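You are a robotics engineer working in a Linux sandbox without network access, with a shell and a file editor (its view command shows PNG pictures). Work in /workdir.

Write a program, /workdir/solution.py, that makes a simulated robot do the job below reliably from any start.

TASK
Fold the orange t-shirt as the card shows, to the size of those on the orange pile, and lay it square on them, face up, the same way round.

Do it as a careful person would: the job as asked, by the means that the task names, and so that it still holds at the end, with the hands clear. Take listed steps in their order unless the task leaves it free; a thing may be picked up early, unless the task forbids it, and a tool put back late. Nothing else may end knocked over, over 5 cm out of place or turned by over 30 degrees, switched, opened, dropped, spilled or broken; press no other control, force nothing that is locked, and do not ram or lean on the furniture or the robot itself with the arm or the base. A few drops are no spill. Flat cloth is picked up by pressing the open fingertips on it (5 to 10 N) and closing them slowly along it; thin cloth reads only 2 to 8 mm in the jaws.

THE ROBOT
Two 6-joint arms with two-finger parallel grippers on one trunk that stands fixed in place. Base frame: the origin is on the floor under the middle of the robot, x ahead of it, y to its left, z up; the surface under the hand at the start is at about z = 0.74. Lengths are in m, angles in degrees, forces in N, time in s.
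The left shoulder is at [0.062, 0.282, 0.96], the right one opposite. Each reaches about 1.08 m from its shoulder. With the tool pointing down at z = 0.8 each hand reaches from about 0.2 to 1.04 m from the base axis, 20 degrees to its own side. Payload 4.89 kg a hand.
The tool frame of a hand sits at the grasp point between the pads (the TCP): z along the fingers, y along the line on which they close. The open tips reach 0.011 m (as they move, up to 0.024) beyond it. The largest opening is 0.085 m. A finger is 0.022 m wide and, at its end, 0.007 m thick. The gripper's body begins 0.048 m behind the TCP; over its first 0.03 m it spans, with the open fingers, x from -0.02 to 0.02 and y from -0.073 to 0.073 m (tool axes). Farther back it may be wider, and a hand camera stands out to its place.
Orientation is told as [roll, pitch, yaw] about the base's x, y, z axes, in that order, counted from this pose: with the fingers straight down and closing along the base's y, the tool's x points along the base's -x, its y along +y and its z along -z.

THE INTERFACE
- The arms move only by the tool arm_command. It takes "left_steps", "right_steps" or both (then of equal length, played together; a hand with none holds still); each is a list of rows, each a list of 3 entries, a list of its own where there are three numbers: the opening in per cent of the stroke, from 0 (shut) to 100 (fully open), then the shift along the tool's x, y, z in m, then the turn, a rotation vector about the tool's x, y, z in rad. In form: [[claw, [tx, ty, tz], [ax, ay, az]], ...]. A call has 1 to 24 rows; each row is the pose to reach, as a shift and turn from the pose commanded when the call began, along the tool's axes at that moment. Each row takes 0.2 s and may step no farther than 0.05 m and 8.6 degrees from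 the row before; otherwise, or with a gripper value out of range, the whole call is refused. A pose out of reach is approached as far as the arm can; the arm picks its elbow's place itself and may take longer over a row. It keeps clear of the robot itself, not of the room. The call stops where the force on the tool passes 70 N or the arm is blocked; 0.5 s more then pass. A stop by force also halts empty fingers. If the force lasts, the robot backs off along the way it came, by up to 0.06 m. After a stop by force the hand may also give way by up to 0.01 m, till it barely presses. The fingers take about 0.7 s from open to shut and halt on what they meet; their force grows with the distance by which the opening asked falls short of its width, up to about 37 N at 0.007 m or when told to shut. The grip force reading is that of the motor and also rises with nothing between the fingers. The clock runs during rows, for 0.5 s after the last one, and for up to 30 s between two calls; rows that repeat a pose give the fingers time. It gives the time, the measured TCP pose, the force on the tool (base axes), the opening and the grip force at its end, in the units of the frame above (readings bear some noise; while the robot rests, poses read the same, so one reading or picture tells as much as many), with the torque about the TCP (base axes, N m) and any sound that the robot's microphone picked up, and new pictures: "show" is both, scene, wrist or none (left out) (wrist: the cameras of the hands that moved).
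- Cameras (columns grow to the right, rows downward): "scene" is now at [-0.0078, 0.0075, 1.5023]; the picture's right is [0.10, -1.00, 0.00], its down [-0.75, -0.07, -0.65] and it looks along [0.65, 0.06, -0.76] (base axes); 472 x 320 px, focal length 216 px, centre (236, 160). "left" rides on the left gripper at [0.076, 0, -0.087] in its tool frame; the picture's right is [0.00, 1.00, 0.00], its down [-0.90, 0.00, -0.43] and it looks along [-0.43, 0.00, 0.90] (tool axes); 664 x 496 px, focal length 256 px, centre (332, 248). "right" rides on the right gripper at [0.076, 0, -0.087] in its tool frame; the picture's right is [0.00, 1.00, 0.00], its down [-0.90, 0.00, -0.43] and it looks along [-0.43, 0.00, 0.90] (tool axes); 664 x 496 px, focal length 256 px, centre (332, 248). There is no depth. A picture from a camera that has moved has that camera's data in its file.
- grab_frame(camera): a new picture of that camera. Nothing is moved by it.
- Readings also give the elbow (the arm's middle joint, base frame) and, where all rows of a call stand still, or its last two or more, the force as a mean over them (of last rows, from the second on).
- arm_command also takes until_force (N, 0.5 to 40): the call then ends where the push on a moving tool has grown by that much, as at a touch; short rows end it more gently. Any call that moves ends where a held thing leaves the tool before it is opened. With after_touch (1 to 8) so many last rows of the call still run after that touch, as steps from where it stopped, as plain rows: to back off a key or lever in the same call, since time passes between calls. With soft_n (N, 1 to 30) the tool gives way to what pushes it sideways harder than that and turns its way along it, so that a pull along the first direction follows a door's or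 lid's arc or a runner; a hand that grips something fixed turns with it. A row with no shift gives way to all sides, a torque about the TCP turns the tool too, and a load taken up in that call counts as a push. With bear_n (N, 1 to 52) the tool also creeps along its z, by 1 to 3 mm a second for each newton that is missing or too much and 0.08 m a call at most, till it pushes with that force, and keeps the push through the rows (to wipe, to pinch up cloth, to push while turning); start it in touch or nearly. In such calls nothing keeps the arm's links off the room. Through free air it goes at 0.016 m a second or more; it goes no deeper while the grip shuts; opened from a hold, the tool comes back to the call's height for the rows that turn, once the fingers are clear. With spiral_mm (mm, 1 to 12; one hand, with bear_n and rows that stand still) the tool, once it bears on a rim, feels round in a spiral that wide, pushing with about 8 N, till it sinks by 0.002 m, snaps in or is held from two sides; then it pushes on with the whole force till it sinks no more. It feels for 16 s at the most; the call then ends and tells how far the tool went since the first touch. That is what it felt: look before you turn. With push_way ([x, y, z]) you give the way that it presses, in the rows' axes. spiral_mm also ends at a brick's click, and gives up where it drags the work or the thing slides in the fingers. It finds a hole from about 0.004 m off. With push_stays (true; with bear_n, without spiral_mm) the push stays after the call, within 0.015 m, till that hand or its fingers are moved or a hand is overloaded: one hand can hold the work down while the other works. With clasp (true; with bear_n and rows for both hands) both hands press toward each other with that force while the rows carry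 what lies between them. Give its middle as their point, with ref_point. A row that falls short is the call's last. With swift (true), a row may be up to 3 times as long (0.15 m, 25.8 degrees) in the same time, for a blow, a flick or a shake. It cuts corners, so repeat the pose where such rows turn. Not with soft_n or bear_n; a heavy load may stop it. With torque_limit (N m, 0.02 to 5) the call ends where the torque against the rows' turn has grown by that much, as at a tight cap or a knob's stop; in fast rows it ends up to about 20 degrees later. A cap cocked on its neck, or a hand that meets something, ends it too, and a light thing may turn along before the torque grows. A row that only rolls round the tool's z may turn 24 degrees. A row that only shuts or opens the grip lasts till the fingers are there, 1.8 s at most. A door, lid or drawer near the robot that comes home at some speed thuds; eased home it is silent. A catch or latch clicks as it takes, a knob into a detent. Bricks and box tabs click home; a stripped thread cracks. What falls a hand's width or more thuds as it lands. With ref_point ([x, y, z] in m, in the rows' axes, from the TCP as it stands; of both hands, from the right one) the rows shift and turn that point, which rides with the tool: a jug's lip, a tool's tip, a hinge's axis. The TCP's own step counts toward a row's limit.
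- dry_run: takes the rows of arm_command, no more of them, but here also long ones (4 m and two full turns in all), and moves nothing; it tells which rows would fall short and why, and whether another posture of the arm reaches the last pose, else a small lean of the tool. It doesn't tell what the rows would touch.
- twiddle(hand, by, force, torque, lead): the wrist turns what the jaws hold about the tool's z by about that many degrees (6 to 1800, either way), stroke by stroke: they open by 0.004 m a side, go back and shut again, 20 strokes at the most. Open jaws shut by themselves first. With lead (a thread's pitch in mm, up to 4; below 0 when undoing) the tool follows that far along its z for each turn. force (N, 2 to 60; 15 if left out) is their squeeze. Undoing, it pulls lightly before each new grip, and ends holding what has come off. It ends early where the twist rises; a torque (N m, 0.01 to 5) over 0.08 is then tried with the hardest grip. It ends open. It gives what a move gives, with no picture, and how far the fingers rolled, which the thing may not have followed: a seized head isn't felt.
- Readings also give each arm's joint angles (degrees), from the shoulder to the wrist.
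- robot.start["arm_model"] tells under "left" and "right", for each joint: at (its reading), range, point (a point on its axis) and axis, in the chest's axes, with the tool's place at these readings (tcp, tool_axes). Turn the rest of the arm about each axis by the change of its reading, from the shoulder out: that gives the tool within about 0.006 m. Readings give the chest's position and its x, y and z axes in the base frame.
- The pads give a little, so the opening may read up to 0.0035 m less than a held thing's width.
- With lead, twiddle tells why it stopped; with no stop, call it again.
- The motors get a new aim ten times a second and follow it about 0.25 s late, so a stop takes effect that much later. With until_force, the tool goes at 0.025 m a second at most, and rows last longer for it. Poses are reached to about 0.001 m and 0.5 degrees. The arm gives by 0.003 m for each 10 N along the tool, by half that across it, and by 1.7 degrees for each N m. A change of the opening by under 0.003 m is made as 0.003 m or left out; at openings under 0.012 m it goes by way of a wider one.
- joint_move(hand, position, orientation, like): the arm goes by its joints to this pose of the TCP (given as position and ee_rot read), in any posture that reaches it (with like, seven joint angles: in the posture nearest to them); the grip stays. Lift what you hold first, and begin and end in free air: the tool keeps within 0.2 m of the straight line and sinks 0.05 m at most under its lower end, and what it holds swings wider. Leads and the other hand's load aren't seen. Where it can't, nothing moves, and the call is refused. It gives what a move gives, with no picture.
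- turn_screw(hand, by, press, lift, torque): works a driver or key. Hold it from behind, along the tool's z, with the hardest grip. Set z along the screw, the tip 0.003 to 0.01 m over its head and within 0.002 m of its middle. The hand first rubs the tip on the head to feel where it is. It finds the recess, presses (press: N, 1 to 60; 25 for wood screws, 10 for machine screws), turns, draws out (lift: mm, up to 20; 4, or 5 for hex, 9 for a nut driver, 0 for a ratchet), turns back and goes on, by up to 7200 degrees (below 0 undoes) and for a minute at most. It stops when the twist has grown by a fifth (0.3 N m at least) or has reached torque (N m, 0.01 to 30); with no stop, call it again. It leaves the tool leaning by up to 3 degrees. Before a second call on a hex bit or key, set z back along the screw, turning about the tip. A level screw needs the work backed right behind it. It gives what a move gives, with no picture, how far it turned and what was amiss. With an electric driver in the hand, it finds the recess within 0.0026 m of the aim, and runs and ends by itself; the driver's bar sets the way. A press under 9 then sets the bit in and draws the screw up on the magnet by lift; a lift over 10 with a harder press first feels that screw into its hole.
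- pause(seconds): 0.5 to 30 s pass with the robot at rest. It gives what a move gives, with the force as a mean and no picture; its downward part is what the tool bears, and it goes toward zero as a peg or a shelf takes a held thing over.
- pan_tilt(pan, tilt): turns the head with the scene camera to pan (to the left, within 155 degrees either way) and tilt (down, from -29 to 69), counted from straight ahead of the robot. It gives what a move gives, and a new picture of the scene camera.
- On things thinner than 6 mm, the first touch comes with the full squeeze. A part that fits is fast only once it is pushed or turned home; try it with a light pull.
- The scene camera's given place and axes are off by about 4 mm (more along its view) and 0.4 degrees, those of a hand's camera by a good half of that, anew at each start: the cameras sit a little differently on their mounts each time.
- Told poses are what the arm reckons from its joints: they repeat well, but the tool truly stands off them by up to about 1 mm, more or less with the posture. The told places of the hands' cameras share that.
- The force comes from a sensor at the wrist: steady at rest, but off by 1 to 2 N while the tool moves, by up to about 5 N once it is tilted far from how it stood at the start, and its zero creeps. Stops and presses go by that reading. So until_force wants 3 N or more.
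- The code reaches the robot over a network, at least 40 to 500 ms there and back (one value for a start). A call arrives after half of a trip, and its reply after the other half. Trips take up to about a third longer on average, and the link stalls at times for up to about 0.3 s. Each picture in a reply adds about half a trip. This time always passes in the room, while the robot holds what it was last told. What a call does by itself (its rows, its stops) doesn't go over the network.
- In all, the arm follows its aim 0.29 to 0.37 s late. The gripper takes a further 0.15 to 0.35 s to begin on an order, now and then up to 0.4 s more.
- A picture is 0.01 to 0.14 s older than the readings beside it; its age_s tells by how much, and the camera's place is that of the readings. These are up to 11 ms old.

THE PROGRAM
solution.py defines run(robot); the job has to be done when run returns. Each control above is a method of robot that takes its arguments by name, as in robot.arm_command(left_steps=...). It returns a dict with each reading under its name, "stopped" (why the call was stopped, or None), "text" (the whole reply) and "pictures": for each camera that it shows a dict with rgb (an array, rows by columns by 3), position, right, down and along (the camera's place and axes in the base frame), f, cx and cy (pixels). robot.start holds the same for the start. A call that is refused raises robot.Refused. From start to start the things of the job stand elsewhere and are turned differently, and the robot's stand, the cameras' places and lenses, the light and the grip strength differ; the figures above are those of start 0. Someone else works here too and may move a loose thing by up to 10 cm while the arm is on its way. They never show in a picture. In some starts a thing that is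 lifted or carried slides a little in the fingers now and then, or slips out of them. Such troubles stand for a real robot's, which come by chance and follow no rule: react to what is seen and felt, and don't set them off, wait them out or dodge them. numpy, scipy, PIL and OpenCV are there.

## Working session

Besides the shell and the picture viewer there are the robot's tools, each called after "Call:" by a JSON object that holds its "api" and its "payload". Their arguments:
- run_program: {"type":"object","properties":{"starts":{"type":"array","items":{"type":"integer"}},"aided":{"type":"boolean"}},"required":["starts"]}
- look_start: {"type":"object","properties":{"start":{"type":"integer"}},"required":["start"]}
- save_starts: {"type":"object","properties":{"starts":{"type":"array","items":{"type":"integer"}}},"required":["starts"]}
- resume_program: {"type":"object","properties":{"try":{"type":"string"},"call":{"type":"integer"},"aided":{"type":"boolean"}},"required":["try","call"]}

Start 0 reads:
time: 0.0
left_position: [0.5676, 0.2937, 1.0506]
left_ee_rot: [0.0, -0.1, 0.0]
left_wrist_force: [0.0, 0.0, 0.0]
left_ft_torque: [0.0, 0.0, 0.0]
left_grip_width: 0.0853
left_finger_force: 0.0
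left_joint angles: [-0.9, 3.3, 0.0, 100.2, 103.6, 90.0, -0.8]
left_elbow: [0.0839, 0.4132, 1.384]
right_position: [0.5326, -0.1746, 0.993]
right_ee_rot: [0.1, 0.0, 0.1]
right_wrist_force: [0.0, 0.0, 0.0]
right_ft_torque: [0.0, 0.0, 0.0]
right_grip_width: 0.0853
right_finger_force: 0.0
right_joint angles: [12.8, 7.0, 0.0, 105.0, 112.0, 89.9, 12.7]
right_elbow: [0.1089, -0.4021, 1.382]
chest position: [-0.0, 0.0, 0.9602]
chest axes: [[1.0, 0.0, 0.0], [0.0, 1.0, 0.0], [0.0, 0.0, 1.0]]
head pan, tilt: [5.5, 49.1]
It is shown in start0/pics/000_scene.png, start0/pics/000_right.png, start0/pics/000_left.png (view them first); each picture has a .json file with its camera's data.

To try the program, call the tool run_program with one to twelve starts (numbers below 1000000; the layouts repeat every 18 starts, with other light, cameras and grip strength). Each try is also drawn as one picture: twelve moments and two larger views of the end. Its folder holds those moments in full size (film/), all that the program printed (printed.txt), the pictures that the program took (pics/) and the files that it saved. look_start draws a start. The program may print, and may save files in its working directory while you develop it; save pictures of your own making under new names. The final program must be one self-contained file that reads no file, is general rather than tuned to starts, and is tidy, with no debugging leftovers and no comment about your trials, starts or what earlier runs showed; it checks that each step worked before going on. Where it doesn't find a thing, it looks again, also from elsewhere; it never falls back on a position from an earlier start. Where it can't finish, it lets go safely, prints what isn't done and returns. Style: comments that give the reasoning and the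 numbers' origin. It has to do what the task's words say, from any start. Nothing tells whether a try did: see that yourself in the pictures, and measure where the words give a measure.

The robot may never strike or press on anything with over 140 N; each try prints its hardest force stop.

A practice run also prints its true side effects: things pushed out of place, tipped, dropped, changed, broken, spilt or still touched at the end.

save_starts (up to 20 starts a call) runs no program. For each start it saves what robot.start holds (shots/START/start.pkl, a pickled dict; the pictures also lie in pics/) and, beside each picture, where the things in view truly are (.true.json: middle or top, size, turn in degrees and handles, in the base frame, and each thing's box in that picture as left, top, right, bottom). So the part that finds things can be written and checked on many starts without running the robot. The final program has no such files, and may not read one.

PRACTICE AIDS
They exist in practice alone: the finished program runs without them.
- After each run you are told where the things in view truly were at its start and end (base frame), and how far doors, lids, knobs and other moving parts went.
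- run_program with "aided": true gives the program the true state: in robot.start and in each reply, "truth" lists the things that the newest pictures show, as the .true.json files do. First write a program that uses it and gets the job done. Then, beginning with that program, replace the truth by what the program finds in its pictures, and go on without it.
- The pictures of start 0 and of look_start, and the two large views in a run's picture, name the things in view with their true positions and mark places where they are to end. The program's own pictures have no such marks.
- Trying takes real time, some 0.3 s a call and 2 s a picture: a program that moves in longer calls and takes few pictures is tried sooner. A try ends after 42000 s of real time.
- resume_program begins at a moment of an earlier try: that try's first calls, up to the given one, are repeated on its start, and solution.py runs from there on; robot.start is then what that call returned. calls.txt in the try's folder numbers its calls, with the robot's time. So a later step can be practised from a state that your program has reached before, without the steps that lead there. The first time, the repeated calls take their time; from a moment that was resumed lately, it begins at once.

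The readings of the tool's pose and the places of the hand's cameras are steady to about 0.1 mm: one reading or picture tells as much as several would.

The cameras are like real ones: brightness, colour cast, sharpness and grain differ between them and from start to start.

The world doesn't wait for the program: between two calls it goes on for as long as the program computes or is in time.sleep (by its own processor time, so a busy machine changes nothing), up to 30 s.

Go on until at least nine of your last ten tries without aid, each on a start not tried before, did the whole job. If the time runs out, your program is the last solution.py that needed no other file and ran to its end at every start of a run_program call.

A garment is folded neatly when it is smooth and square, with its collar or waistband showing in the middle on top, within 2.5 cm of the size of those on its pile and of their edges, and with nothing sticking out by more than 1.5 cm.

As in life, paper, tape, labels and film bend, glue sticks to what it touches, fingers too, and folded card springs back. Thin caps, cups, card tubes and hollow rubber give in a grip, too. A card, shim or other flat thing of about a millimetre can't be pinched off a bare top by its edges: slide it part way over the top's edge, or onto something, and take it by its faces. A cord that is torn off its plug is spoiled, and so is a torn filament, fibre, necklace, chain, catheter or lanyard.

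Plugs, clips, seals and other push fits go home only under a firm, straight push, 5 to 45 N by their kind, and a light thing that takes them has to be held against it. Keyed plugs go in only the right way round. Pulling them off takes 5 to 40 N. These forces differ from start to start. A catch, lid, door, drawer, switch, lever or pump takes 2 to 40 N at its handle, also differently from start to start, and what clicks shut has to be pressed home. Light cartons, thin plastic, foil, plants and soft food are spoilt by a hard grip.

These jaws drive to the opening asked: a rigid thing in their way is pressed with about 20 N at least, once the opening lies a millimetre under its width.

```bash
cd /workdir; ls -laR . | head -50; cat start0/pics/*.json; nproc; free -g; python3 -V; pip list 2>/dev/null
```

```text
.:
total 16
drwxr-xr-x  4 agent agent 4096 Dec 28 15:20 .
drwxr-xr-x 22 root  root  4096 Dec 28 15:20 ..
drwxr-xr-x  2 agent agent 4096 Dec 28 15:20 pics
drwxr-xr-x  3 agent agent 4096 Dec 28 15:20 start0

./pics:
total 8
drwxr-xr-x 2 agent agent 4096 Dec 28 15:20 .
drwxr-xr-x 4 agent agent 4096 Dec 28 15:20 ..

./start0:
total 12
drwxr-xr-x 3 agent agent 4096 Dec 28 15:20 .
drwxr-xr-x 4 agent agent 4096 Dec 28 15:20 ..
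drwxr-xr-x 2 agent agent 4096 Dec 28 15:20 pics

./start0/pics:
total 1100
drwxr-xr-x 2 agent agent   4096 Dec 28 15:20 .
drwxr-xr-x 3 agent agent   4096 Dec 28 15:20 ..
-rw-r--r-- 1 agent agent    195 Jan  1  1970 000_left.json
-rw-r--r-- 1 agent agent 411461 Jan  1  1970 000_left.png
-rw-r--r-- 1 agent agent    196 Jan  1  1970 000_right.json
-rw-r--r-- 1 agent agent 422282 Jan  1  1970 000_right.png
-rw-r--r-- 1 agent agent    198 Jan  1  1970 000_scene.json
-rw-r--r-- 1 agent agent 264312 Jan  1  1970 000_scene.png
{"position": [0.4918, 0.2943, 1.1378], "right": [-0.0003, 1.0, 0.0011], "down": [0.9022, -0.0002, 0.4314], "along": [0.4314, 0.001, -0.9022], "f": 255.9, "cx": 332.0, "cy": 248.0, "age_s": 0.102}{"position": [0.4575, -0.1741, 1.0816], "right": [-0.0023, 1.0, 0.0022], "down": [0.9025, 0.0011, 0.4306], "along": [0.4306, 0.0029, -0.9025], "f": 255.9, "cx": 332.0, "cy": 248.0, "age_s": 0.125}{"position": [-0.0078, 0.0075, 1.5023], "right": [0.096, -0.9954, 0.0], "down": [-0.7529, -0.0726, -0.6541], "along": [0.6511, 0.0628, -0.7564], "f": 216.2, "cx": 236.0, "cy": 160.0, "age_s": 0.119}2
               total        used        free      shared  buff/cache   available
Mem:               3           0           3           0           0           3
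Swap:              0           0           0
Python 3.13.15
```

View /workdir/start0/pics/000_scene.png

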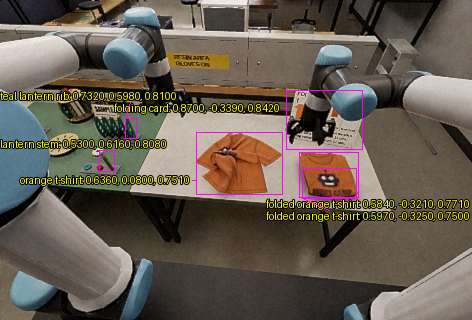

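View /workdir/start0/pics/000_right.png

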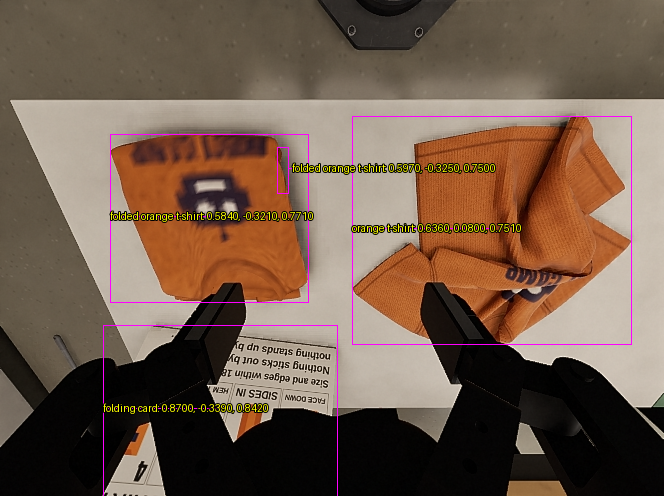

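View /workdir/start0/pics/000_left.png

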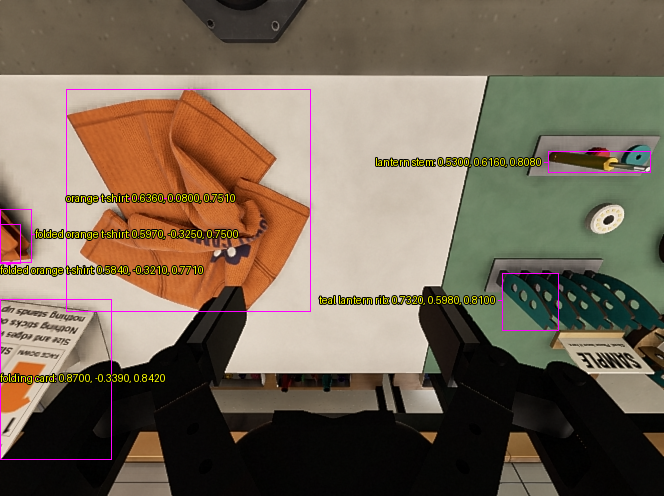

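Call:
{"api": "save_starts", "payload": {"starts": [0,1,2,3,4,5,6,7,8,9,10,11,12,13,14,15,16,17]}}

```text
shots/0: start.pkl, pics/000_scene.true.json, pics/000_right.true.json, pics/000_left.true.json
shots/1: start.pkl, pics/000_scene.true.json, pics/000_right.true.json, pics/000_left.true.json
shots/2: start.pkl, pics/000_scene.true.json, pics/000_right.true.json, pics/000_left.true.json
shots/3: start.pkl, pics/000_scene.true.json, pics/000_right.true.json, pics/000_left.true.json
shots/4: start.pkl, pics/000_scene.true.json, pics/000_right.true.json, pics/000_left.true.json
shots/5: start.pkl, pics/000_scene.true.json, pics/000_right.true.json, pics/000_left.true.json
shots/6: start.pkl, pics/000_scene.true.json, pics/000_right.true.json, pics/000_left.true.json
shots/7: start.pkl, pics/000_scene.true.json, pics/000_right.true.json, pics/000_left.true.json
shots/8: start.pkl, pics/000_scene.true.json, pics/000_right.true.json, pics/000_left.true.json
shots/9: start.pkl, pics/000_scene.true.json, pics/000_right.true.json, pics/000_left.true.json
shots/10: start.pkl, pics/000_scene.true.json, pics/000_right.true.json, pics/000_left.true.json
shots/11: start.pkl, pics/000_scene.true.json, pics/000_right.true.json, pics/000_left.true.json
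shots/12: start.pkl, pics/000_scene.true.json, pics/000_right.true.json, pics/000_left.true.json
shots/13: start.pkl, pics/000_scene.true.json, pics/000_right.true.json, pics/000_left.true.json
shots/14: start.pkl, pics/000_scene.true.json, pics/000_right.true.json, pics/000_left.true.json
shots/15: start.pkl, pics/000_scene.true.json, pics/000_right.true.json, pics/000_left.true.json
shots/16: start.pkl, pics/000_scene.true.json, pics/000_right.true.json, pics/000_left.true.json
shots/17: start.pkl, pics/000_scene.true.json, pics/000_right.true.json, pics/000_left.true.json
```

```bash
cd /workdir; ls -R shots | head -30; cat shots/0/pics/*scene.true.json; python3 -c "
import pickle
d=pickle.load(open('shots/0/start.pkl','rb'))
for k,v in d.items():
    if k!='pictures': print(k, repr(v))
import cv2,numpy,scipy
print(cv2.__version__,numpy.__version__,scipy.__version__)
"; which gcc g++ cc clang; python3 -c "help('modules')" 2>/dev/null | tail -80
```

```text
shots:
0
1
10
11
12
13
14
15
16
17
2
3
4
5
6
7
8
9

shots/0:
pics
start.pkl

shots/0/pics:
000_left.json
000_left.png
000_left.true.json
000_right.json
000_right.png
{"time_s": 0.0, "things": [{"name": "orange t-shirt", "centre": [0.636, 0.08, 0.751], "corners": [[0.609, 0.257, 0.742], [0.478, -0.074, 0.742], [0.691, -0.143, 0.742], [0.825, 0.123, 0.749]], "top_z": 0.792, "own_corners": [[0.534, 0.212, 0.742], [0.478, -0.074, 0.742], [0.702, -0.138, 0.741], [0.622, 0.257, 0.741]], "lies_open": 0.54, "neck": [0.808, 0.122, 0.742], "box": [196, 132, 282, 194]}, {"name": "folded orange t-shirt", "centre": [0.584, -0.321, 0.771], "size": [0.215, 0.244, 0.021], "yaw": -86.0, "tilt": 0, "foot_top_z": [0.761, 0.781], "box": [299, 152, 358, 197]}, {"name": "folded orange t-shirt", "centre": [0.597, -0.325, 0.75], "size":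 [0.215, 0.244, 0.021], "yaw": -88.0, "tilt": 0, "foot_top_z": [0.738, 0.762], "box": [302, 168, 356, 198]}, {"name": "folding card", "centre": [0.87, -0.339, 0.842], "size": [0.32, 0.158, 0.205], "yaw": -100.0, "tilt": 0, "foot_top_z": [0.74, 0.945], "box": [286, 90, 362, 149]}, {"name": "lantern stem", "centre": [0.53, 0.616, 0.808], "size": [0.015, 0.015, 0.124], "yaw": -90.0, "tilt": 0, "foot_top_z": [0.746, 0.87], "box": [99, 150, 114, 171]}, {"name": "teal lantern rib", "centre": [0.732, 0.598, 0.81], "size": [0.042, 0.004, 0.127], "yaw": -180.0, "tilt": 0, "foot_top_z": [0.746, 0.873], "box": [125, 118, 136, 138]}]}stopped None
text 'time: 0.0\nleft_position: [0.5676, 0.2937, 1.0506]\nleft_ee_rot: [0.0, -0.1, 0.0]\nleft_wrist_force: [0.0, 0.0, 0.0]\nleft_ft_torque: [0.0, 0.0, 0.0]\nleft_grip_width: 0.0853\nleft_finger_force: 0.0\nleft_joint angles: [-0.9, 3.3, 0.0, 100.2, 103.6, 90.0, -0.8]\nleft_elbow: [0.0839, 0.4132, 1.384]\nright_position: [0.5326, -0.1746, 0.993]\nright_ee_rot: [0.1, 0.0, 0.1]\nright_wrist_force: [0.0, 0.0, 0.0]\nright_ft_torque: [0.0, 0.0, 0.0]\nright_grip_width: 0.0853\nright_finger_force: 0.0\nright_joint angles: [12.8, 7.0, 0.0, 105.0, 112.0, 89.9, 12.7]\nright_elbow: [0.1089, -0.4021, 1.382]\nchest position: [-0.0, 0.0, 0.9602]\nchest axes: [[1.0, 0.0, 0.0], [0.0, 1.0, 0.0], [0.0, 0.0, 1.0]]\nhead pan, tilt: [5.5, 49.1]'
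time 0.0
left_position [0.5676, 0.2937, 1.0506]
left_ee_rot [0.0, -0.1, 0.0]
left_wrist_force [0.0, 0.0, 0.0]
left_ft_torque [0.0, 0.0, 0.0]
left_grip_width 0.0853
left_finger_force 0.0
left_joint angles [-0.9, 3.3, 0.0, 100.2, 103.6, 90.0, -0.8]
left_elbow [0.0839, 0.4132, 1.384]
right_position [0.5326, -0.1746, 0.993]
right_ee_rot [0.1, 0.0, 0.1]
right_wrist_force [0.0, 0.0, 0.0]
right_ft_torque [0.0, 0.0, 0.0]
right_grip_width 0.0853
right_finger_force 0.0
right_joint angles [12.8, 7.0, 0.0, 105.0, 112.0, 89.9, 12.7]
right_elbow [0.1089, -0.4021, 1.382]
chest position [-0.0, 0.0, 0.9602]
chest axes [[1.0, 0.0, 0.0], [0.0, 1.0, 0.0], [0.0, 0.0, 1.0]]
head pan, tilt [5.5, 49.1]
arm_model {'left': {'at': [-0.85, 3.26, 0.0, 100.25, 103.57, 90.0, -0.83], 'range': [[-170.0, 170.0], [-95.0, 112.0], [0.0, 0.0], [2.0, 164.0], [-66.0, 273.0], [-170.0, 170.0], [-175.0, 175.0]], 'point': [[0.06, 0.42, 0.0], [0.0621, 0.282, 0.0], [0.0621, 0.282, 0.0], [0.0843, 0.4134, 0.4243], [0.4654, 0.419, 0.3328], [0.4673, 0.2921, 0.3328], [0.5674, 0.2935, 0.2329]], 'axis': [[0.0, 0.0, -1.0], [-0.0149, 0.9999, 0.0], [0.0, 0.0, 0.0], [-0.0149, 0.9999, 0.0], [0.0149, -0.9999, 0.0], [0.9999, 0.0149, 0.0012], [-0.0012, -0.0001, 1.0]], 'slides': [False, False, False, False, False, False, False], 'tcp': [0.5675, 0.2936, 0.0908], 'tool_axes': [[-1.0, -0.0004, -0.0012], [-0.0004, 1.0, 0.0001], [0.0012, 0.0001, -1.0]]}, 'right': {'at': [12.82, 6.96, 0.0, 105.03, 112.04, 89.92, 12.69], 'range': [[-170.0, 170.0], [-95.0, 112.0], [0.0, 0.0], [2.0, 164.0], [-66.0, 273.0], [-170.0, 170.0], [-175.0, 175.0]], 'point': [[0.06, -0.42, 0.0], [0.0294, -0.2854, 0.0], [0.0294, -0.2854, 0.0], [0.1087, -0.4017, 0.4219], [0.4631, -0.3211, 0.2751], [0.4349, -0.1972, 0.2751], [0.5325, -0.1749, 0.1752]], 'axis': [[0.0, 0.0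, 1.0], [-0.2219, 0.9751, 0.0], [0.0, 0.0, 0.0], [-0.2219, 0.9751, 0.0], [0.2219, -0.9751, 0.0], [-0.9751, -0.2219, -0.0009], [0.0006, 0.0015, -1.0]], 'slides': [False, False, False, False, False, False, False], 'tcp': [0.5326, -0.1747, 0.0331], 'tool_axes': [[-1.0, -0.0023, -0.0006], [-0.0023, 1.0, 0.0015], [0.0006, 0.0015, -1.0]]}}
4.12.0 2.3.5 1.16.1
__future__          _string             fileinput           resource
__hello__           _strptime           fnmatch             rlcompleter
__phello__          _struct             fractions           robot_link
_abc                _suggestions        fsspec              runpy
_aix_support        _symtable           ftplib              sched
_android_support    _sysconfig          functools           scipy
_apple_support      _sysconfigdata__linux_x86_64-linux-gnu gc                  secrets
_ast                _testbuffer         genericpath         select
_asyncio            _testcapi           getopt              selectors
_bisect             _testclinic         getpass             shelve
_blake2             _testclinic_limited gettext             shlex
_bz2                _testexternalinspection glfw                shutil
_codecs             _testimportmultiple glob                signal
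_codecs_cn          _testinternalcapi   graphlib            site
_codecs_hk          _testlimitedcapi    grp                 smtplib
_codecs_iso2022     _testmultiphase     gzip                socket
_codecs_jp          _testsinglephase    hashlib             socketserver
_codecs_kr          _thread             heapq               sqlite3
_codecs_tw          _threading_local    hmac                sre_compile
_collections        _tokenize           html                sre_constants
_collections_abc    _tracemalloc        http                sre_parse
_colorize           _typing             idlelib             ssl
_compat_pickle      _uuid               imaplib             stat
_compression        _warnings           importlib           statistics
_contextvars        _weakref            importlib_resources string
_csv                _weakrefset         inspect             stringprep
_ctypes             _xxtestfuzz         io                  struct
_ctypes_test        _zoneinfo           ipaddress           subprocess
_curses             abc                 itertools           symtable
_curses_panel       absl                json                sys
_datetime           antigravity         keyword             sysconfig
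_dbm                argparse            linecache           syslog
_decimal            array               locale              tabnanny
_elementtree        ast                 logging             tarfile
_functools          asyncio             lzma                tempfile
_gdbm               atexit              mailbox             termios
_hashlib            base64              marshal             test
_heapq              bdb                 math                textwrap
_imp                binascii            mimetypes           this
_interpchannels     bisect              mmap                threading
_interpqueues       builtins            modulefinder        time
_interpreters       bz2                 mujoco              timeit
_io                 cProfile            multiprocessing     tkinter
_ios_support        calendar            netrc               token
_json               cmath               ntpath              tokenize
_locale             cmd                 nturl2path          tomllib
_lsprof             code                numbers             trace
_lzma               codecs              numpy               traceback
_markupbase         codeop              opcode              tracemalloc
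_md5                collections         operator            tty
_multibytecodec     colorsys            optparse            turtle
_multiprocessing    compileall          os                  turtledemo
_opcode             concurrent          pathlib             types
_opcode_metadata    configparser        pdb                 typing
_operator           contextlib          pickle              typing_extensions
_osx_support        contextvars         pickletools         unicodedata
_pickle             copy                pkgutil             unittest
_posixshmem         copyreg             platform            urllib
_posixsubprocess    csv                 plistlib            uuid
_py_abc             ctypes              poplib              venv
_pydatetime         curses              posix               warnings
_pydecimal          cv2                 posixpath           wave
_pyio               dataclasses         pprint              weakref
_pylong             datetime            profile             webbrowser
_pyrepl             dbm                 pstats              wsgiref
_queue              decimal             pty                 xml
_random             difflib             pwd                 xmlrpc
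_sha1               dis                 py_compile          xxlimited
_sha2               doctest             pyclbr              xxlimited_35
_sha3               email               pydoc               xxsubtype
_signal             encodings           pydoc_data          zipapp
_sitebuiltins       ensurepip           pyexpat             zipfile
_socket             enum                queue               zipimport
_sqlite3            errno               quopri              zipp
_sre                etils               random              zlib
_ssl                faulthandler        re                  zoneinfo

Enter any module name to get more help.  Or, type "modules spam" to search
for modules whose name or summary contain the string "spam".
which: no gcc in (/usr/local/sbin:/usr/local/bin:/usr/sbin:/usr/bin:/sbin:/bin)
which: no g++ in (/usr/local/sbin:/usr/local/bin:/usr/sbin:/usr/bin:/sbin:/bin)
which: no cc in (/usr/local/sbin:/usr/local/bin:/usr/sbin:/usr/bin:/sbin:/bin)
which: no clang in (/usr/local/sbin:/usr/local/bin:/usr/sbin:/usr/bin:/sbin:/bin)
```

```bash
cd /workdir; mkdir -p dev/out; cat > dev/mont.py <<'E'
import cv2,numpy as np,sys
def mont(ims,cols,scale=1.0,labels=None):
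    ims=[cv2.resize(i,None,fx=scale,fy=scale,interpolation=cv2.INTER_AREA if scale<1 else cv2.INTER_CUBIC) if scale!=1 else i.copy() for i in ims]
    h=max(i.shape[0] for i in ims); w=max(i.shape[1] for i in ims)
    rows=(len(ims)+cols-1)//cols
    o=np.zeros((rows*h,cols*w,3),np.uint8)
    for k,i in enumerate(ims):
        if i.ndim==2: i=cv2.cvtColor(i,cv2.COLOR_GRAY2BGR)
        if labels: cv2.putText(i,str(labels[k]),(4,16),0,0.55,(0,255,255),2)
        o[k//cols*h:k//cols*h+i.shape[0],k%cols*w:k%cols*w+i.shape[1]]=i
    return o
if __name__=='__main__':
    out,cols,scale=sys.argv[1],int(sys.argv[2]),float(sys.argv[3])
    cv2.imwrite(out,mont([cv2.imread(f) for f in sys.argv[4:]],cols,scale,[f[-24:-4] for f in sys.argv[4:]]))
E
python3 dev/mont.py dev/out/s1.png 3 1.3 shots/{0..8}/pics/000_scene.png;python3 dev/mont.py dev/out/s2.png 3 1.3 shots/{9..17}/pics/000_scene.png
python3 - <<'E'
import json,pickle
for s in range(18):
    d=pickle.load(open(f'shots/{s}/start.pkl','rb'))
    print(s,d['left_position'],d['right_position'],d['head pan, tilt'],d['chest position'],d['pictures']['scene']['position'],d['pictures']['scene']['f'],d['pictures']['left']['f'],d['pictures']['left']['rgb'].shape)
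    T={}
    for c in ['scene','left','right']:
        for t in json.load(open(f'shots/{s}/pics/000_{c}.true.json'))['things']:
            t.pop('box'); T[str(t['centre'])]=t
    for t in T.values():
        if 'corners' in t: print('   ',t['name'],t['centre'],t['top_z'],t['lies_open'],t['neck'])
        else: print('   ',t['name'],t['centre'],t['size'],t['yaw'],t['foot_top_z'])
E
```

```text
0 [0.5676, 0.2937, 1.0506] [0.5326, -0.1746, 0.993] [5.5, 49.1] [-0.0, 0.0, 0.9602] [-0.0078  0.0075  1.5023] 216.2 255.9 (496, 664, 3)Traceback (most recent call last):
  File "<stdin>", line 8, in <module>
KeyError: 'box'
```

View /workdir/dev/out/s1.png

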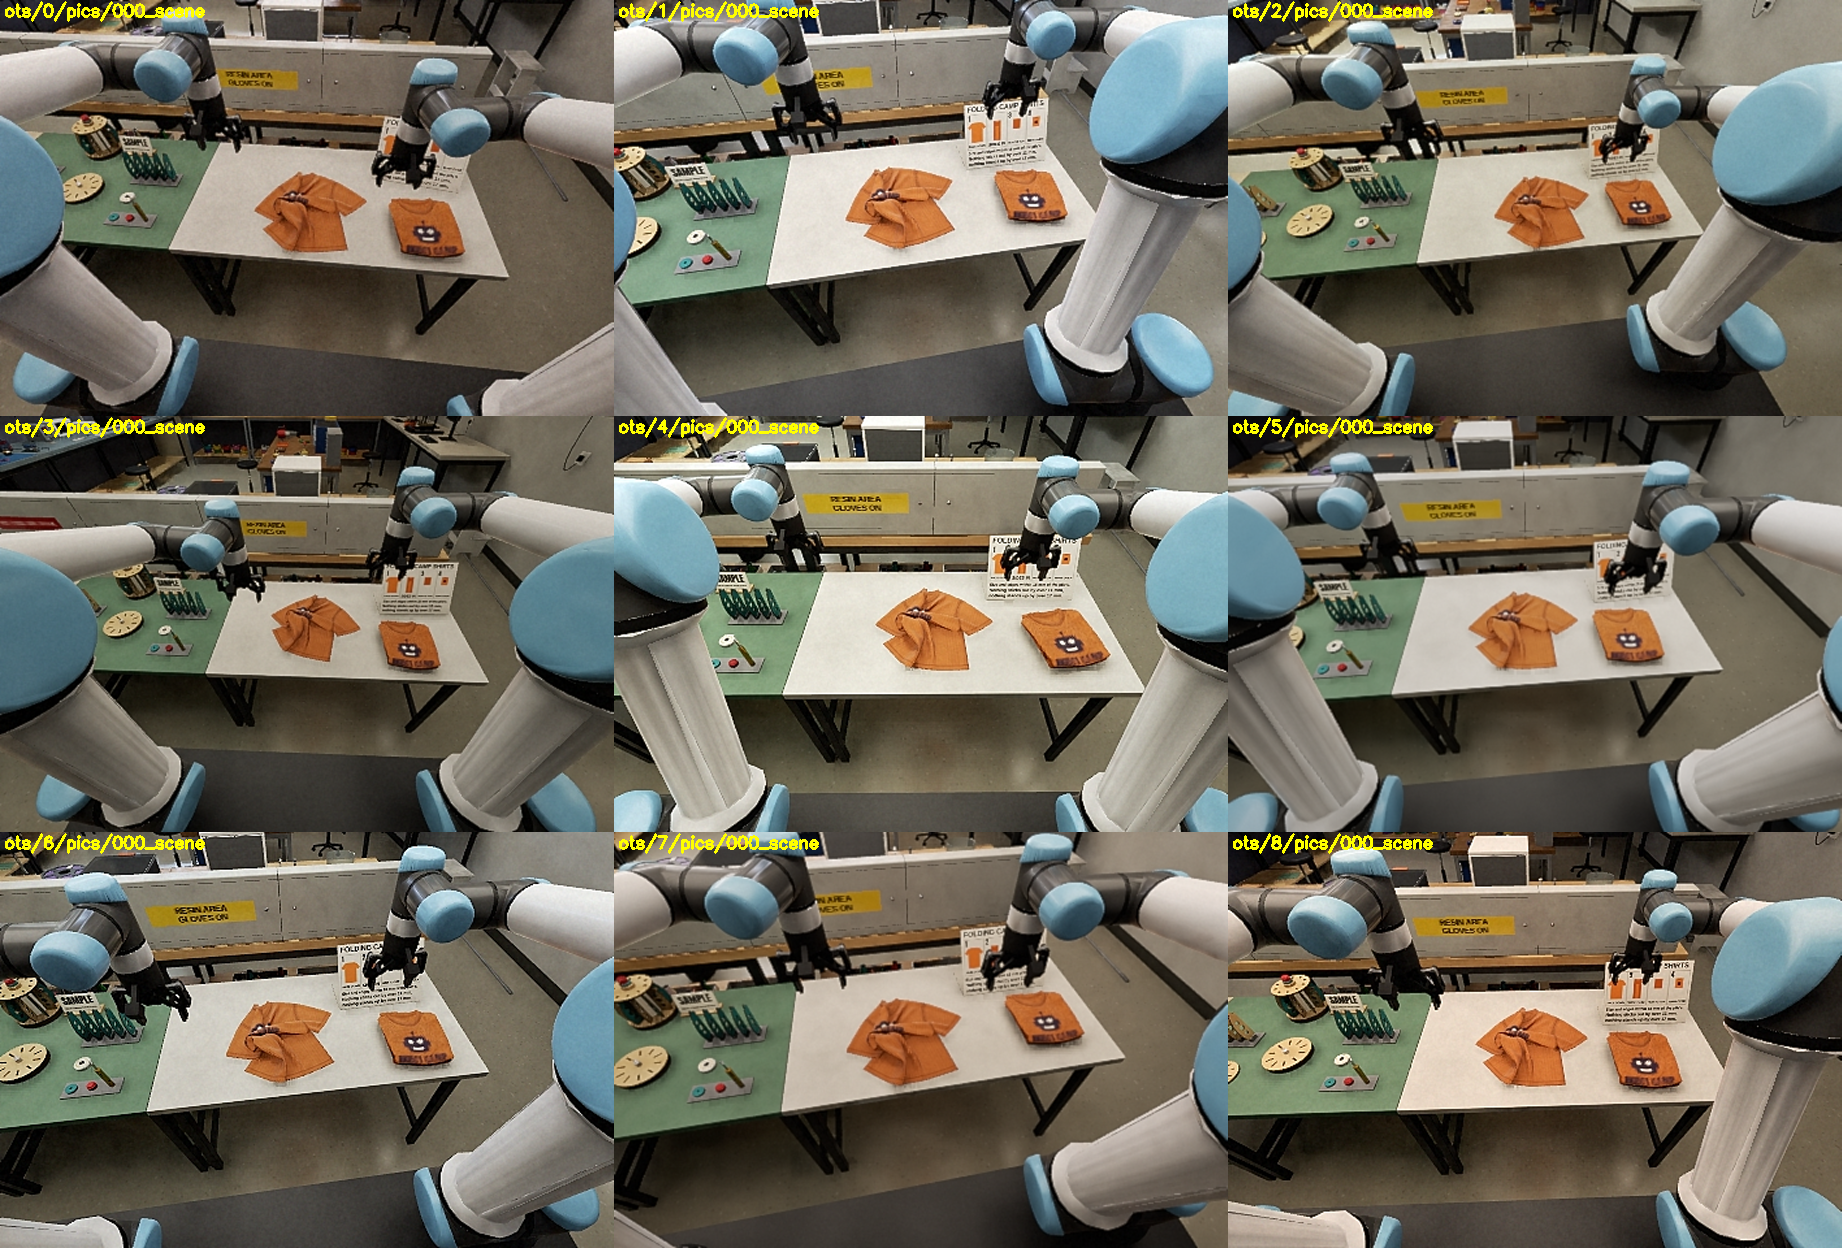

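View /workdir/dev/out/s2.png

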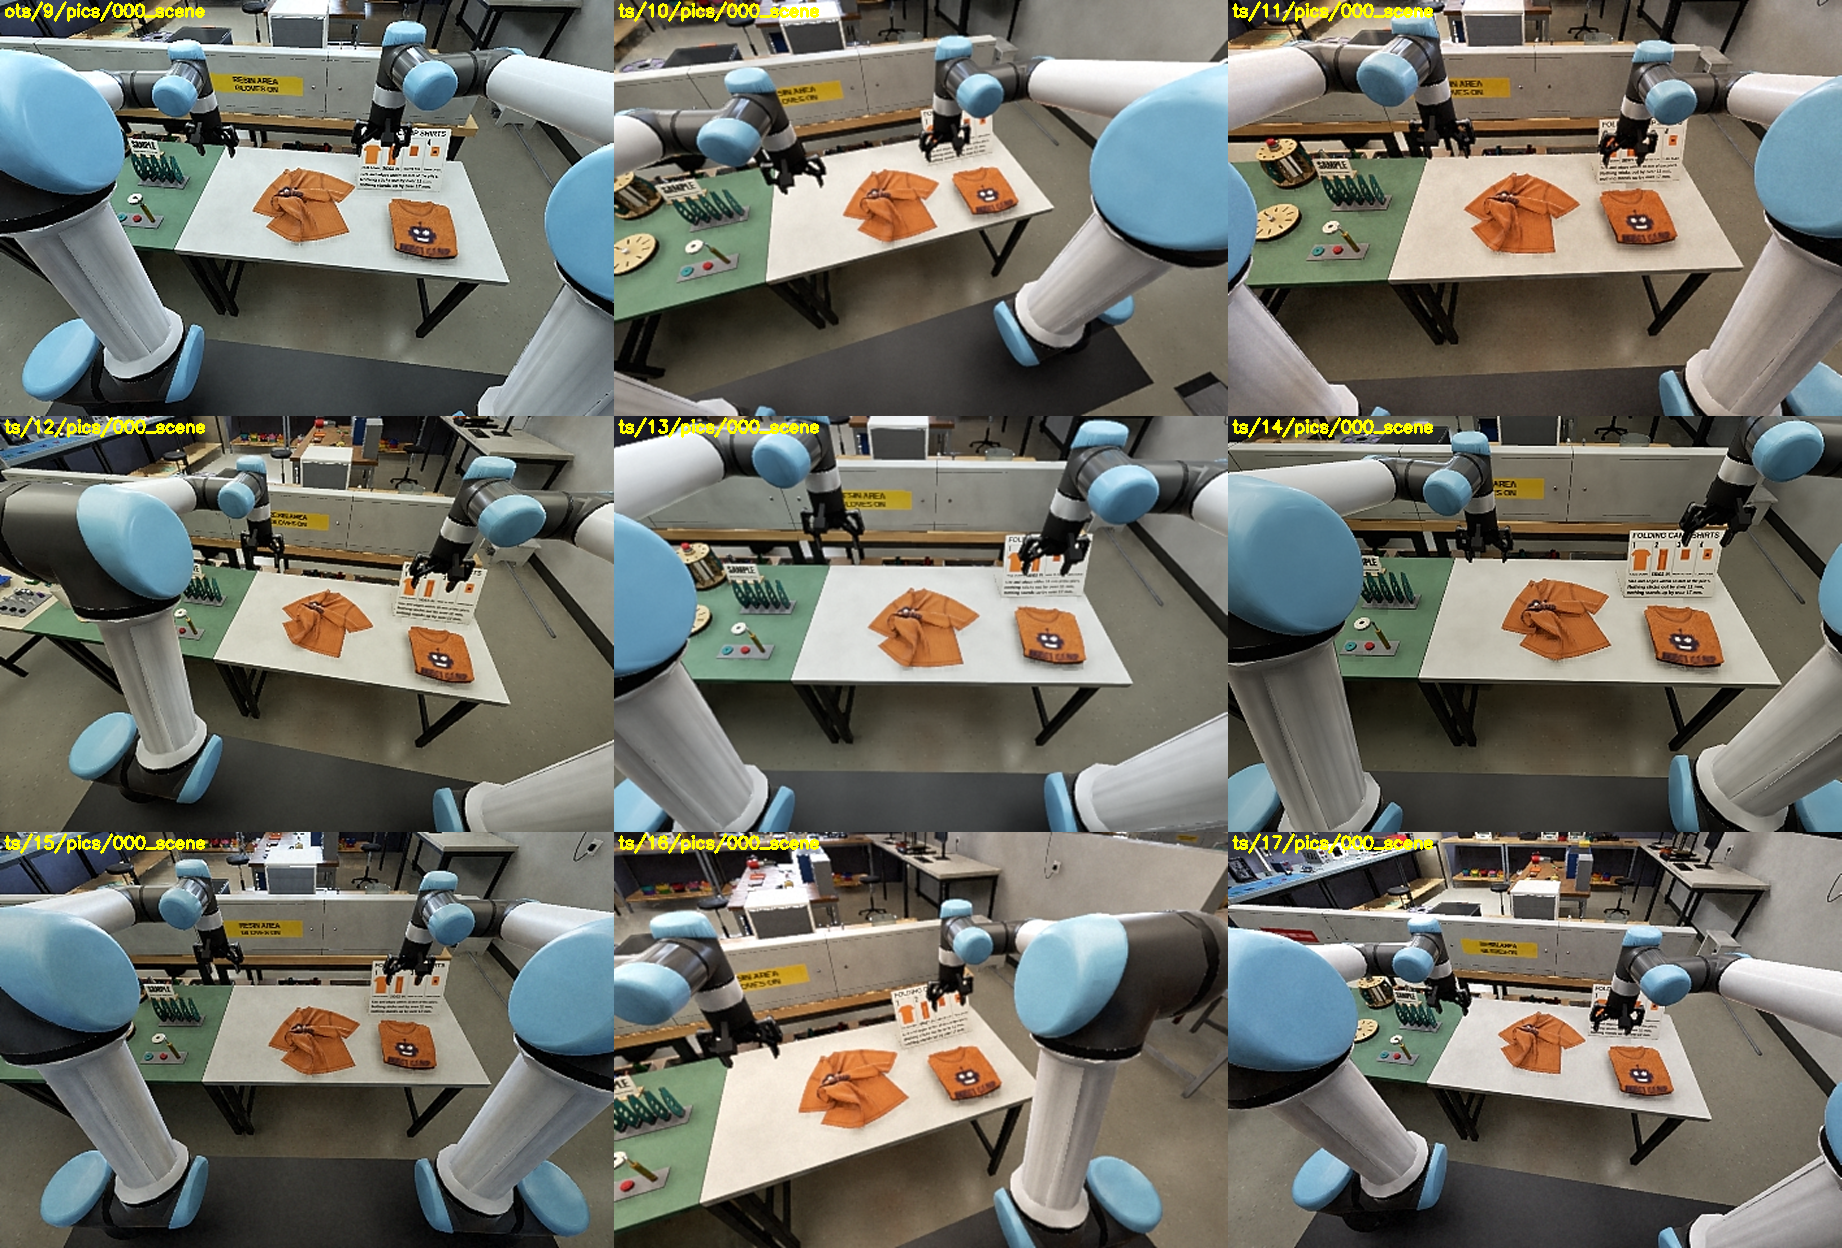

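```bash
cd /workdir; python3 - <<'E'
import json,pickle
for s in range(18):
    d=pickle.load(open(f'shots/{s}/start.pkl','rb'))
    print(s,d['left_position'],d['right_position'],d['head pan, tilt'],d['chest position'],d['pictures']['scene']['position'],d['pictures']['scene']['f'],d['pictures']['left']['f'],d['pictures']['left']['rgb'].shape)
    T={}
    for c in ['scene','left','right']:
        for t in json.load(open(f'shots/{s}/pics/000_{c}.true.json'))['things']:
            t.pop('box',0); T[str(t['centre'])]=t
    for t in T.values():
        if 'corners' in t: print('   ',t['name'],t['centre'],t['top_z'],t['lies_open'],t['neck'],t['own_corners'])
        elif 'fold' in t['name']: print('   ',t['name'],t['centre'],t['size'],t['yaw'],t['foot_top_z'])
E
```

```text
0 [0.5676, 0.2937, 1.0506] [0.5326, -0.1746, 0.993] [5.5, 49.1] [-0.0, 0.0, 0.9602] [-0.0078  0.0075  1.5023] 216.2 255.9 (496, 664, 3)
    orange t-shirt [0.636, 0.08, 0.751] 0.792 0.54 [0.808, 0.122, 0.742] [[0.534, 0.212, 0.742], [0.478, -0.074, 0.742], [0.702, -0.138, 0.741], [0.622, 0.257, 0.741]]
    folded orange t-shirt [0.584, -0.321, 0.771] [0.215, 0.244, 0.021] -86.0 [0.761, 0.781]
    folded orange t-shirt [0.597, -0.325, 0.75] [0.215, 0.244, 0.021] -88.0 [0.738, 0.762]
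    folding card [0.87, -0.339, 0.842] [0.32, 0.158, 0.205] -100.0 [0.74, 0.945]
1 [0.6329, 0.1454, 1.0626] [0.6811, -0.3689, 1.0493] [-9.5, 49.4] [-0.0002, -0.0001, 0.9599] [-0.0087 -0.0129  1.502 ] 226.0 255.9 (496, 664, 3)
    orange t-shirt [0.668, -0.044, 0.751] 0.792 0.54 [0.834, 0.018, 0.742] [[0.551, 0.075, 0.742], [0.529, -0.215, 0.742], [0.758, -0.253, 0.741], [0.632, 0.13, 0.741]]
    folded orange t-shirt [0.623, -0.496, 0.771] [0.215, 0.244, 0.021] -97.0 [0.761, 0.781]
    folded orange t-shirt [0.632, -0.51, 0.75] [0.215, 0.244, 0.021] -99.0 [0.738, 0.762]
    folding card [0.879, -0.483, 0.842] [0.32, 0.158, 0.205] -89.0 [0.74, 0.945]
2 [0.5927, 0.248, 1.072] [0.6007, -0.3568, 0.9859] [-6.5, 50.2] [0.0002, 0.0001, 0.9599] [-0.0089 -0.0088  1.5009] 189.8 255.9 (496, 664, 3)
    orange t-shirt [0.621, -0.095, 0.751] 0.792 0.54 [0.793, -0.054, 0.742] [[0.519, 0.038, 0.742], [0.462, -0.248, 0.742], [0.685, -0.314, 0.741], [0.607, 0.082, 0.741]]
    folded orange t-shirt [0.6, -0.489, 0.771] [0.215, 0.244, 0.021] -88.0 [0.761, 0.781]
    folded orange t-shirt [0.61, -0.495, 0.75] [0.215, 0.244, 0.021] -91.0 [0.738, 0.762]
    folding card [0.851, -0.498, 0.842] [0.32, 0.158, 0.205] -87.0 [0.74, 0.945]
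3 [0.5679, 0.229, 0.9964] [0.633, -0.233, 1.0501] [1.8, 47.4] [0.0001, -0.0001, 0.9601] [-0.0059  0.0025  1.5048] 177.3 255.9 (496, 664, 3)
    orange t-shirt [0.698, 0.018, 0.751] 0.792 0.54 [0.874, -0.005, 0.742] [[0.65, 0.178, 0.742], [0.495, -0.069, 0.742], [0.68, -0.209, 0.741], [0.748, 0.188, 0.741]]
    folded orange t-shirt [0.584, -0.383, 0.771] [0.215, 0.244, 0.021] -92.0 [0.761, 0.781]
    folded orange t-shirt [0.593, -0.393, 0.75] [0.215, 0.244, 0.021] -94.0 [0.738, 0.762]
    folding card [0.852, -0.467, 0.842] [0.32, 0.158, 0.205] -88.0 [0.74, 0.945]
4 [0.7236, 0.3466, 0.987] [0.6541, -0.2883, 0.9845] [-0.4, 47.5] [-0.0, 0.0001, 0.96] [-6.0000e-03 -5.0000e-04  1.5046e+00] 230.5 255.9 (496, 664, 3)
    orange t-shirt [0.691, -0.023, 0.751] 0.792 0.54 [0.868, -0.011, 0.742] [[0.613, 0.125, 0.742], [0.509, -0.147, 0.742], [0.718, -0.249, 0.741], [0.707, 0.154, 0.741]]
    folded orange t-shirt [0.623, -0.459, 0.771] [0.215, 0.244, 0.021] -78.0 [0.761, 0.781]
    folded orange t-shirt [0.637, -0.458, 0.75] [0.215, 0.244, 0.021] -81.0 [0.738, 0.762]
    folding card [0.895, -0.405, 0.842] [0.32, 0.158, 0.205] -91.0 [0.74, 0.945]
5 [0.6962, 0.3505, 1.0025] [0.5215, -0.2943, 1.0232] [-4.6, 48.1] [0.0002, -0.0, 0.9601] [-0.0067 -0.0063  1.5038] 212.8 255.9 (496, 664, 3)
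    orange t-shirt [0.666, 0.007, 0.751] 0.792 0.54 [0.842, 0.018, 0.742] [[0.588, 0.155, 0.742], [0.483, -0.116, 0.742], [0.691, -0.219, 0.741], [0.682, 0.184, 0.741]]
    folded orange t-shirt [0.589, -0.372, 0.771] [0.215, 0.244, 0.021] -91.0 [0.761, 0.781]
    folded orange t-shirt [0.598, -0.381, 0.75] [0.215, 0.244, 0.021] -94.0 [0.738, 0.762]
    folding card [0.856, -0.459, 0.842] [0.32, 0.158, 0.205] -86.0 [0.74, 0.945]
6 [0.499, 0.2554, 1.0338] [0.5476, -0.2951, 1.0354] [-7.7, 49.9] [-0.0001, 0.0, 0.9599] [-0.0088 -0.0104  1.5013] 224.6 255.9 (496, 664, 3)
    orange t-shirt [0.657, 0.009, 0.751] 0.792 0.54 [0.819, 0.081, 0.742] [[0.533, 0.12, 0.742], [0.53, -0.171, 0.742], [0.761, -0.194, 0.741], [0.611, 0.18, 0.741]]
    folded orange t-shirt [0.587, -0.451, 0.771] [0.215, 0.244, 0.021] -93.0 [0.761, 0.781]
    folded orange t-shirt [0.596, -0.462, 0.75] [0.215, 0.244, 0.021] -96.0 [0.738, 0.762]
    folding card [0.848, -0.395, 0.842] [0.32, 0.158, 0.205] -89.0 [0.74, 0.945]
7 [0.5492, 0.1131, 1.0614] [0.5031, -0.3194, 1.0404] [-10.2, 50.0] [0.0, 0.0001, 0.96] [-0.0094 -0.0137  1.5012] 232.4 255.9 (496, 664, 3)
    orange t-shirt [0.634, -0.062, 0.751] 0.792 0.54 [0.806, -0.018, 0.742] [[0.531, 0.069, 0.742], [0.478, -0.218, 0.742], [0.702, -0.28, 0.741], [0.618, 0.115, 0.741]]
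    folded orange t-shirt [0.628, -0.55, 0.771] [0.215, 0.244, 0.021] -90.0 [0.761, 0.781]
    folded orange t-shirt [0.637, -0.558, 0.75] [0.215, 0.244, 0.021] -93.0 [0.738, 0.762]
8 [0.5006, 0.252, 1.087] [0.7119, -0.3175, 0.9862] [-2.2, 47.2] [-0.0001, 0.0002, 0.9599] [-0.0057 -0.003   1.5051] 220.5 255.9 (496, 664, 3)
    orange t-shirt [0.682, 0.01, 0.751] 0.792 0.54 [0.859, 0.025, 0.742] [[0.602, 0.157, 0.742], [0.502, -0.117, 0.742], [0.712, -0.215, 0.741], [0.696, 0.187, 0.741]]
    folded orange t-shirt [0.589, -0.38, 0.771] [0.215, 0.244, 0.021] -92.0 [0.761, 0.781]
    folding card [0.847, -0.446, 0.842] [0.32, 0.158, 0.205] -90.0 [0.74, 0.945]
    folded orange t-shirt [0.598, -0.389, 0.75] [0.215, 0.244, 0.021] -94.0 [0.738, 0.762]
9 [0.6326, 0.3573, 0.9887] [0.6083, -0.1102, 1.0436] [6.5, 48.4] [-0.0001, 0.0002, 0.96] [-0.0072  0.0089  1.5034] 212.3 255.9 (496, 664, 3)
    orange t-shirt [0.682, 0.113, 0.751] 0.792 0.54 [0.84, 0.193, 0.742] [[0.553, 0.219, 0.742], [0.563, -0.072, 0.742], [0.795, -0.085, 0.741], [0.628, 0.282, 0.741]]
    folded orange t-shirt [0.596, -0.308, 0.771] [0.215, 0.244, 0.021] -91.0 [0.761, 0.781]
    folded orange t-shirt [0.605, -0.318, 0.75] [0.215, 0.244, 0.021] -94.0 [0.738, 0.762]
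    folding card [0.863, -0.253, 0.842] [0.32, 0.158, 0.205] -86.0 [0.74, 0.945]
10 [0.5404, 0.1479, 0.9966] [0.5342, -0.2586, 1.0159] [-16.6, 51.0] [-0.0, 0.0002, 0.9603] [-0.0123 -0.022   1.4998] 194.9 255.9 (496, 664, 3)
    orange t-shirt [0.637, -0.089, 0.751] 0.792 0.54 [0.811, -0.056, 0.742] [[0.542, 0.049, 0.742], [0.47, -0.234, 0.742], [0.69, -0.31, 0.741], [0.632, 0.089, 0.741]]
    folded orange t-shirt [0.579, -0.465, 0.771] [0.215, 0.244, 0.021] -90.0 [0.761, 0.781]
    folded orange t-shirt [0.589, -0.473, 0.75] [0.215, 0.244, 0.021] -93.0 [0.738, 0.762]
    folding card [0.875, -0.462, 0.842] [0.32, 0.158, 0.205] -89.0 [0.74, 0.945]
11 [0.6021, 0.186, 1.0504] [0.6297, -0.2762, 0.9893] [-2.6, 47.5] [-0.0, 0.0001, 0.9602] [-0.006  -0.0036  1.5046] 224.9 255.9 (496, 664, 3)
    orange t-shirt [0.686, 0.032, 0.751] 0.792 0.54 [0.862, 0.043, 0.742] [[0.609, 0.18, 0.742], [0.503, -0.091, 0.742], [0.711, -0.194, 0.741], [0.703, 0.209, 0.741]]
    folded orange t-shirt [0.628, -0.371, 0.771] [0.215, 0.244, 0.021] -87.0 [0.761, 0.781]
    folded orange t-shirt [0.639, -0.377, 0.75] [0.215, 0.244, 0.021] -89.0 [0.738, 0.762]
    folding card [0.887, -0.436, 0.842] [0.32, 0.158, 0.205] -89.0 [0.74, 0.945]
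12 [0.6916, 0.2834, 1.0287] [0.5644, -0.2418, 1.0794] [9.6, 48.4] [-0.0001, -0.0, 0.9599] [-0.0078  0.0133  1.5034] 183.5 255.9 (496, 664, 3)
    orange t-shirt [0.709, 0.075, 0.751] 0.792 0.54 [0.886, 0.064, 0.742] [[0.651, 0.232, 0.742], [0.513, -0.025, 0.742], [0.707, -0.152, 0.741], [0.748, 0.249, 0.741]]
    folded orange t-shirt [0.587, -0.39, 0.771] [0.215, 0.244, 0.021] -91.0 [0.761, 0.781]
    folded orange t-shirt [0.597, -0.399, 0.75] [0.215, 0.244, 0.021] -93.0 [0.738, 0.762]
    folding card [0.856, -0.401, 0.842] [0.32, 0.158, 0.205] -90.0 [0.74, 0.945]
13 [0.6313, 0.2188, 1.0874] [0.5433, -0.2974, 1.0765] [0.2, 48.8] [-0.0002, 0.0002, 0.9599] [-7.1000e-03  3.0000e-04  1.5028e+00] 218.5 255.9 (496, 664, 3)
    orange t-shirt [0.657, 0.01, 0.751] 0.792 0.54 [0.831, 0.045, 0.742] [[0.561, 0.146, 0.742], [0.493, -0.137, 0.742], [0.713, -0.211, 0.741], [0.65, 0.187, 0.741]]
    folded orange t-shirt [0.606, -0.431, 0.771] [0.215, 0.244, 0.021] -96.0 [0.761, 0.781]
    folded orange t-shirt [0.615, -0.445, 0.75] [0.215, 0.244, 0.021] -98.0 [0.738, 0.762]
14 [0.658, 0.1457, 0.9966] [0.6157, -0.3962, 1.0866] [1.1, 49.4] [0.0002, -0.0001, 0.9599] [-7.700e-03  1.500e-03  1.502e+00] 231.2 255.9 (496, 664, 3)
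    orange t-shirt [0.68, -0.047, 0.751] 0.792 0.54 [0.839, 0.031, 0.742] [[0.552, 0.061, 0.742], [0.558, -0.23, 0.742], [0.789, -0.246, 0.741], [0.628, 0.123, 0.741]]
    folded orange t-shirt [0.592, -0.451, 0.771] [0.215, 0.244, 0.021] -94.0 [0.761, 0.781]
    folded orange t-shirt [0.601, -0.463, 0.75] [0.215, 0.244, 0.021] -97.0 [0.738, 0.762]
    folding card [0.857, -0.464, 0.842] [0.32, 0.158, 0.205] -88.0 [0.74, 0.945]
15 [0.6784, 0.2941, 1.0424] [0.6413, -0.2977, 1.0275] [0.5, 49.9] [0.0001, -0.0001, 0.9601] [-8.1000e-03  7.0000e-04  1.5014e+00] 184.6 255.9 (496, 664, 3)
    orange t-shirt [0.642, -0.001, 0.751] 0.792 0.54 [0.808, 0.061, 0.742] [[0.525, 0.119, 0.742], [0.502, -0.172, 0.742], [0.732, -0.21, 0.741], [0.607, 0.173, 0.741]]
    folded orange t-shirt [0.6, -0.377, 0.771] [0.215, 0.244, 0.021] -96.0 [0.761, 0.781]
    folded orange t-shirt [0.609, -0.392, 0.75] [0.215, 0.244, 0.021] -99.0 [0.738, 0.762]
    folding card [0.859, -0.42, 0.842] [0.32, 0.158, 0.205] -90.0 [0.74, 0.945]
16 [0.5351, 0.1683, 1.0755] [0.6588, -0.3626, 1.0175] [-20.0, 40.9] [0.0, 0.0001, 0.9599] [-0.0058 -0.0292  1.5142] 218.0 255.9 (496, 664, 3)
    orange t-shirt [0.687, -0.014, 0.751] 0.792 0.54 [0.846, 0.063, 0.742] [[0.56, 0.094, 0.742], [0.564, -0.197, 0.742], [0.796, -0.213, 0.741], [0.636, 0.157, 0.741]]
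    folded orange t-shirt [0.598, -0.41, 0.771] [0.215, 0.244, 0.021] -89.0 [0.761, 0.781]
    folded orange t-shirt [0.607, -0.418, 0.75] [0.215, 0.244, 0.021] -92.0 [0.738, 0.762]
    folding card [0.883, -0.403, 0.842] [0.32, 0.158, 0.205] -87.0 [0.74, 0.945]
17 [0.571, 0.3777, 0.9969] [0.5384, -0.1556, 1.0118] [7.7, 46.1] [0.0001, -0.0001, 0.9601] [-0.0054  0.0109  1.5066] 177.4 255.9 (496, 664, 3)
    orange t-shirt [0.724, 0.108, 0.751] 0.792 0.54 [0.901, 0.122, 0.742] [[0.645, 0.255, 0.742], [0.543, -0.018, 0.742], [0.753, -0.118, 0.741], [0.739, 0.285, 0.741]]
    folded orange t-shirt [0.599, -0.322, 0.771] [0.215, 0.244, 0.021] -83.0 [0.761, 0.781]
    folded orange t-shirt [0.613, -0.323, 0.75] [0.215, 0.244, 0.021] -85.0 [0.738, 0.762]
    folding card [0.868, -0.286, 0.842] [0.32, 0.158, 0.205] -87.0 [0.74, 0.945]
```

Call:
{"api": "look_start", "payload": {"start": 1}}

```text
time: 0.0
left_position: [0.6329, 0.1454, 1.0626]
left_ee_rot: [0.0, 0.0, 0.0]
left_wrist_force: [0.0, 0.0, 0.0]
left_ft_torque: [0.0, 0.0, 0.0]
left_grip_width: 0.0853
left_finger_force: 0.1
left_joint angles: [13.4, 18.3, 0.0, 80.4, 98.7, 90.0, 13.4]
left_elbow: [0.1882, 0.382, 1.364]
right_position: [0.6811, -0.3689, 1.0493]
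right_ee_rot: [-0.1, 0.0, 0.0]
right_wrist_force: [0.0, 0.0, 0.0]
right_ft_torque: [0.0, 0.0, 0.0]
right_grip_width: 0.0853
right_finger_force: 0.1
right_joint angles: [-7.7, 16.9, 0.0, 84.1, 101.1, 90.1, -7.7]
right_elbow: [0.1839, -0.4298, 1.367]
chest position: [-0.0002, -0.0001, 0.9599]
chest axes: [[1.0, 0.0, 0.0], [0.0, 1.0, 0.0], [0.0, 0.0, 1.0]]
head pan, tilt: [-9.5, 49.4]
pictures: runs/002_start1/pics/000_scene.png, runs/002_start1/pics/000_right.png, runs/002_start1/pics/000_left.png
```

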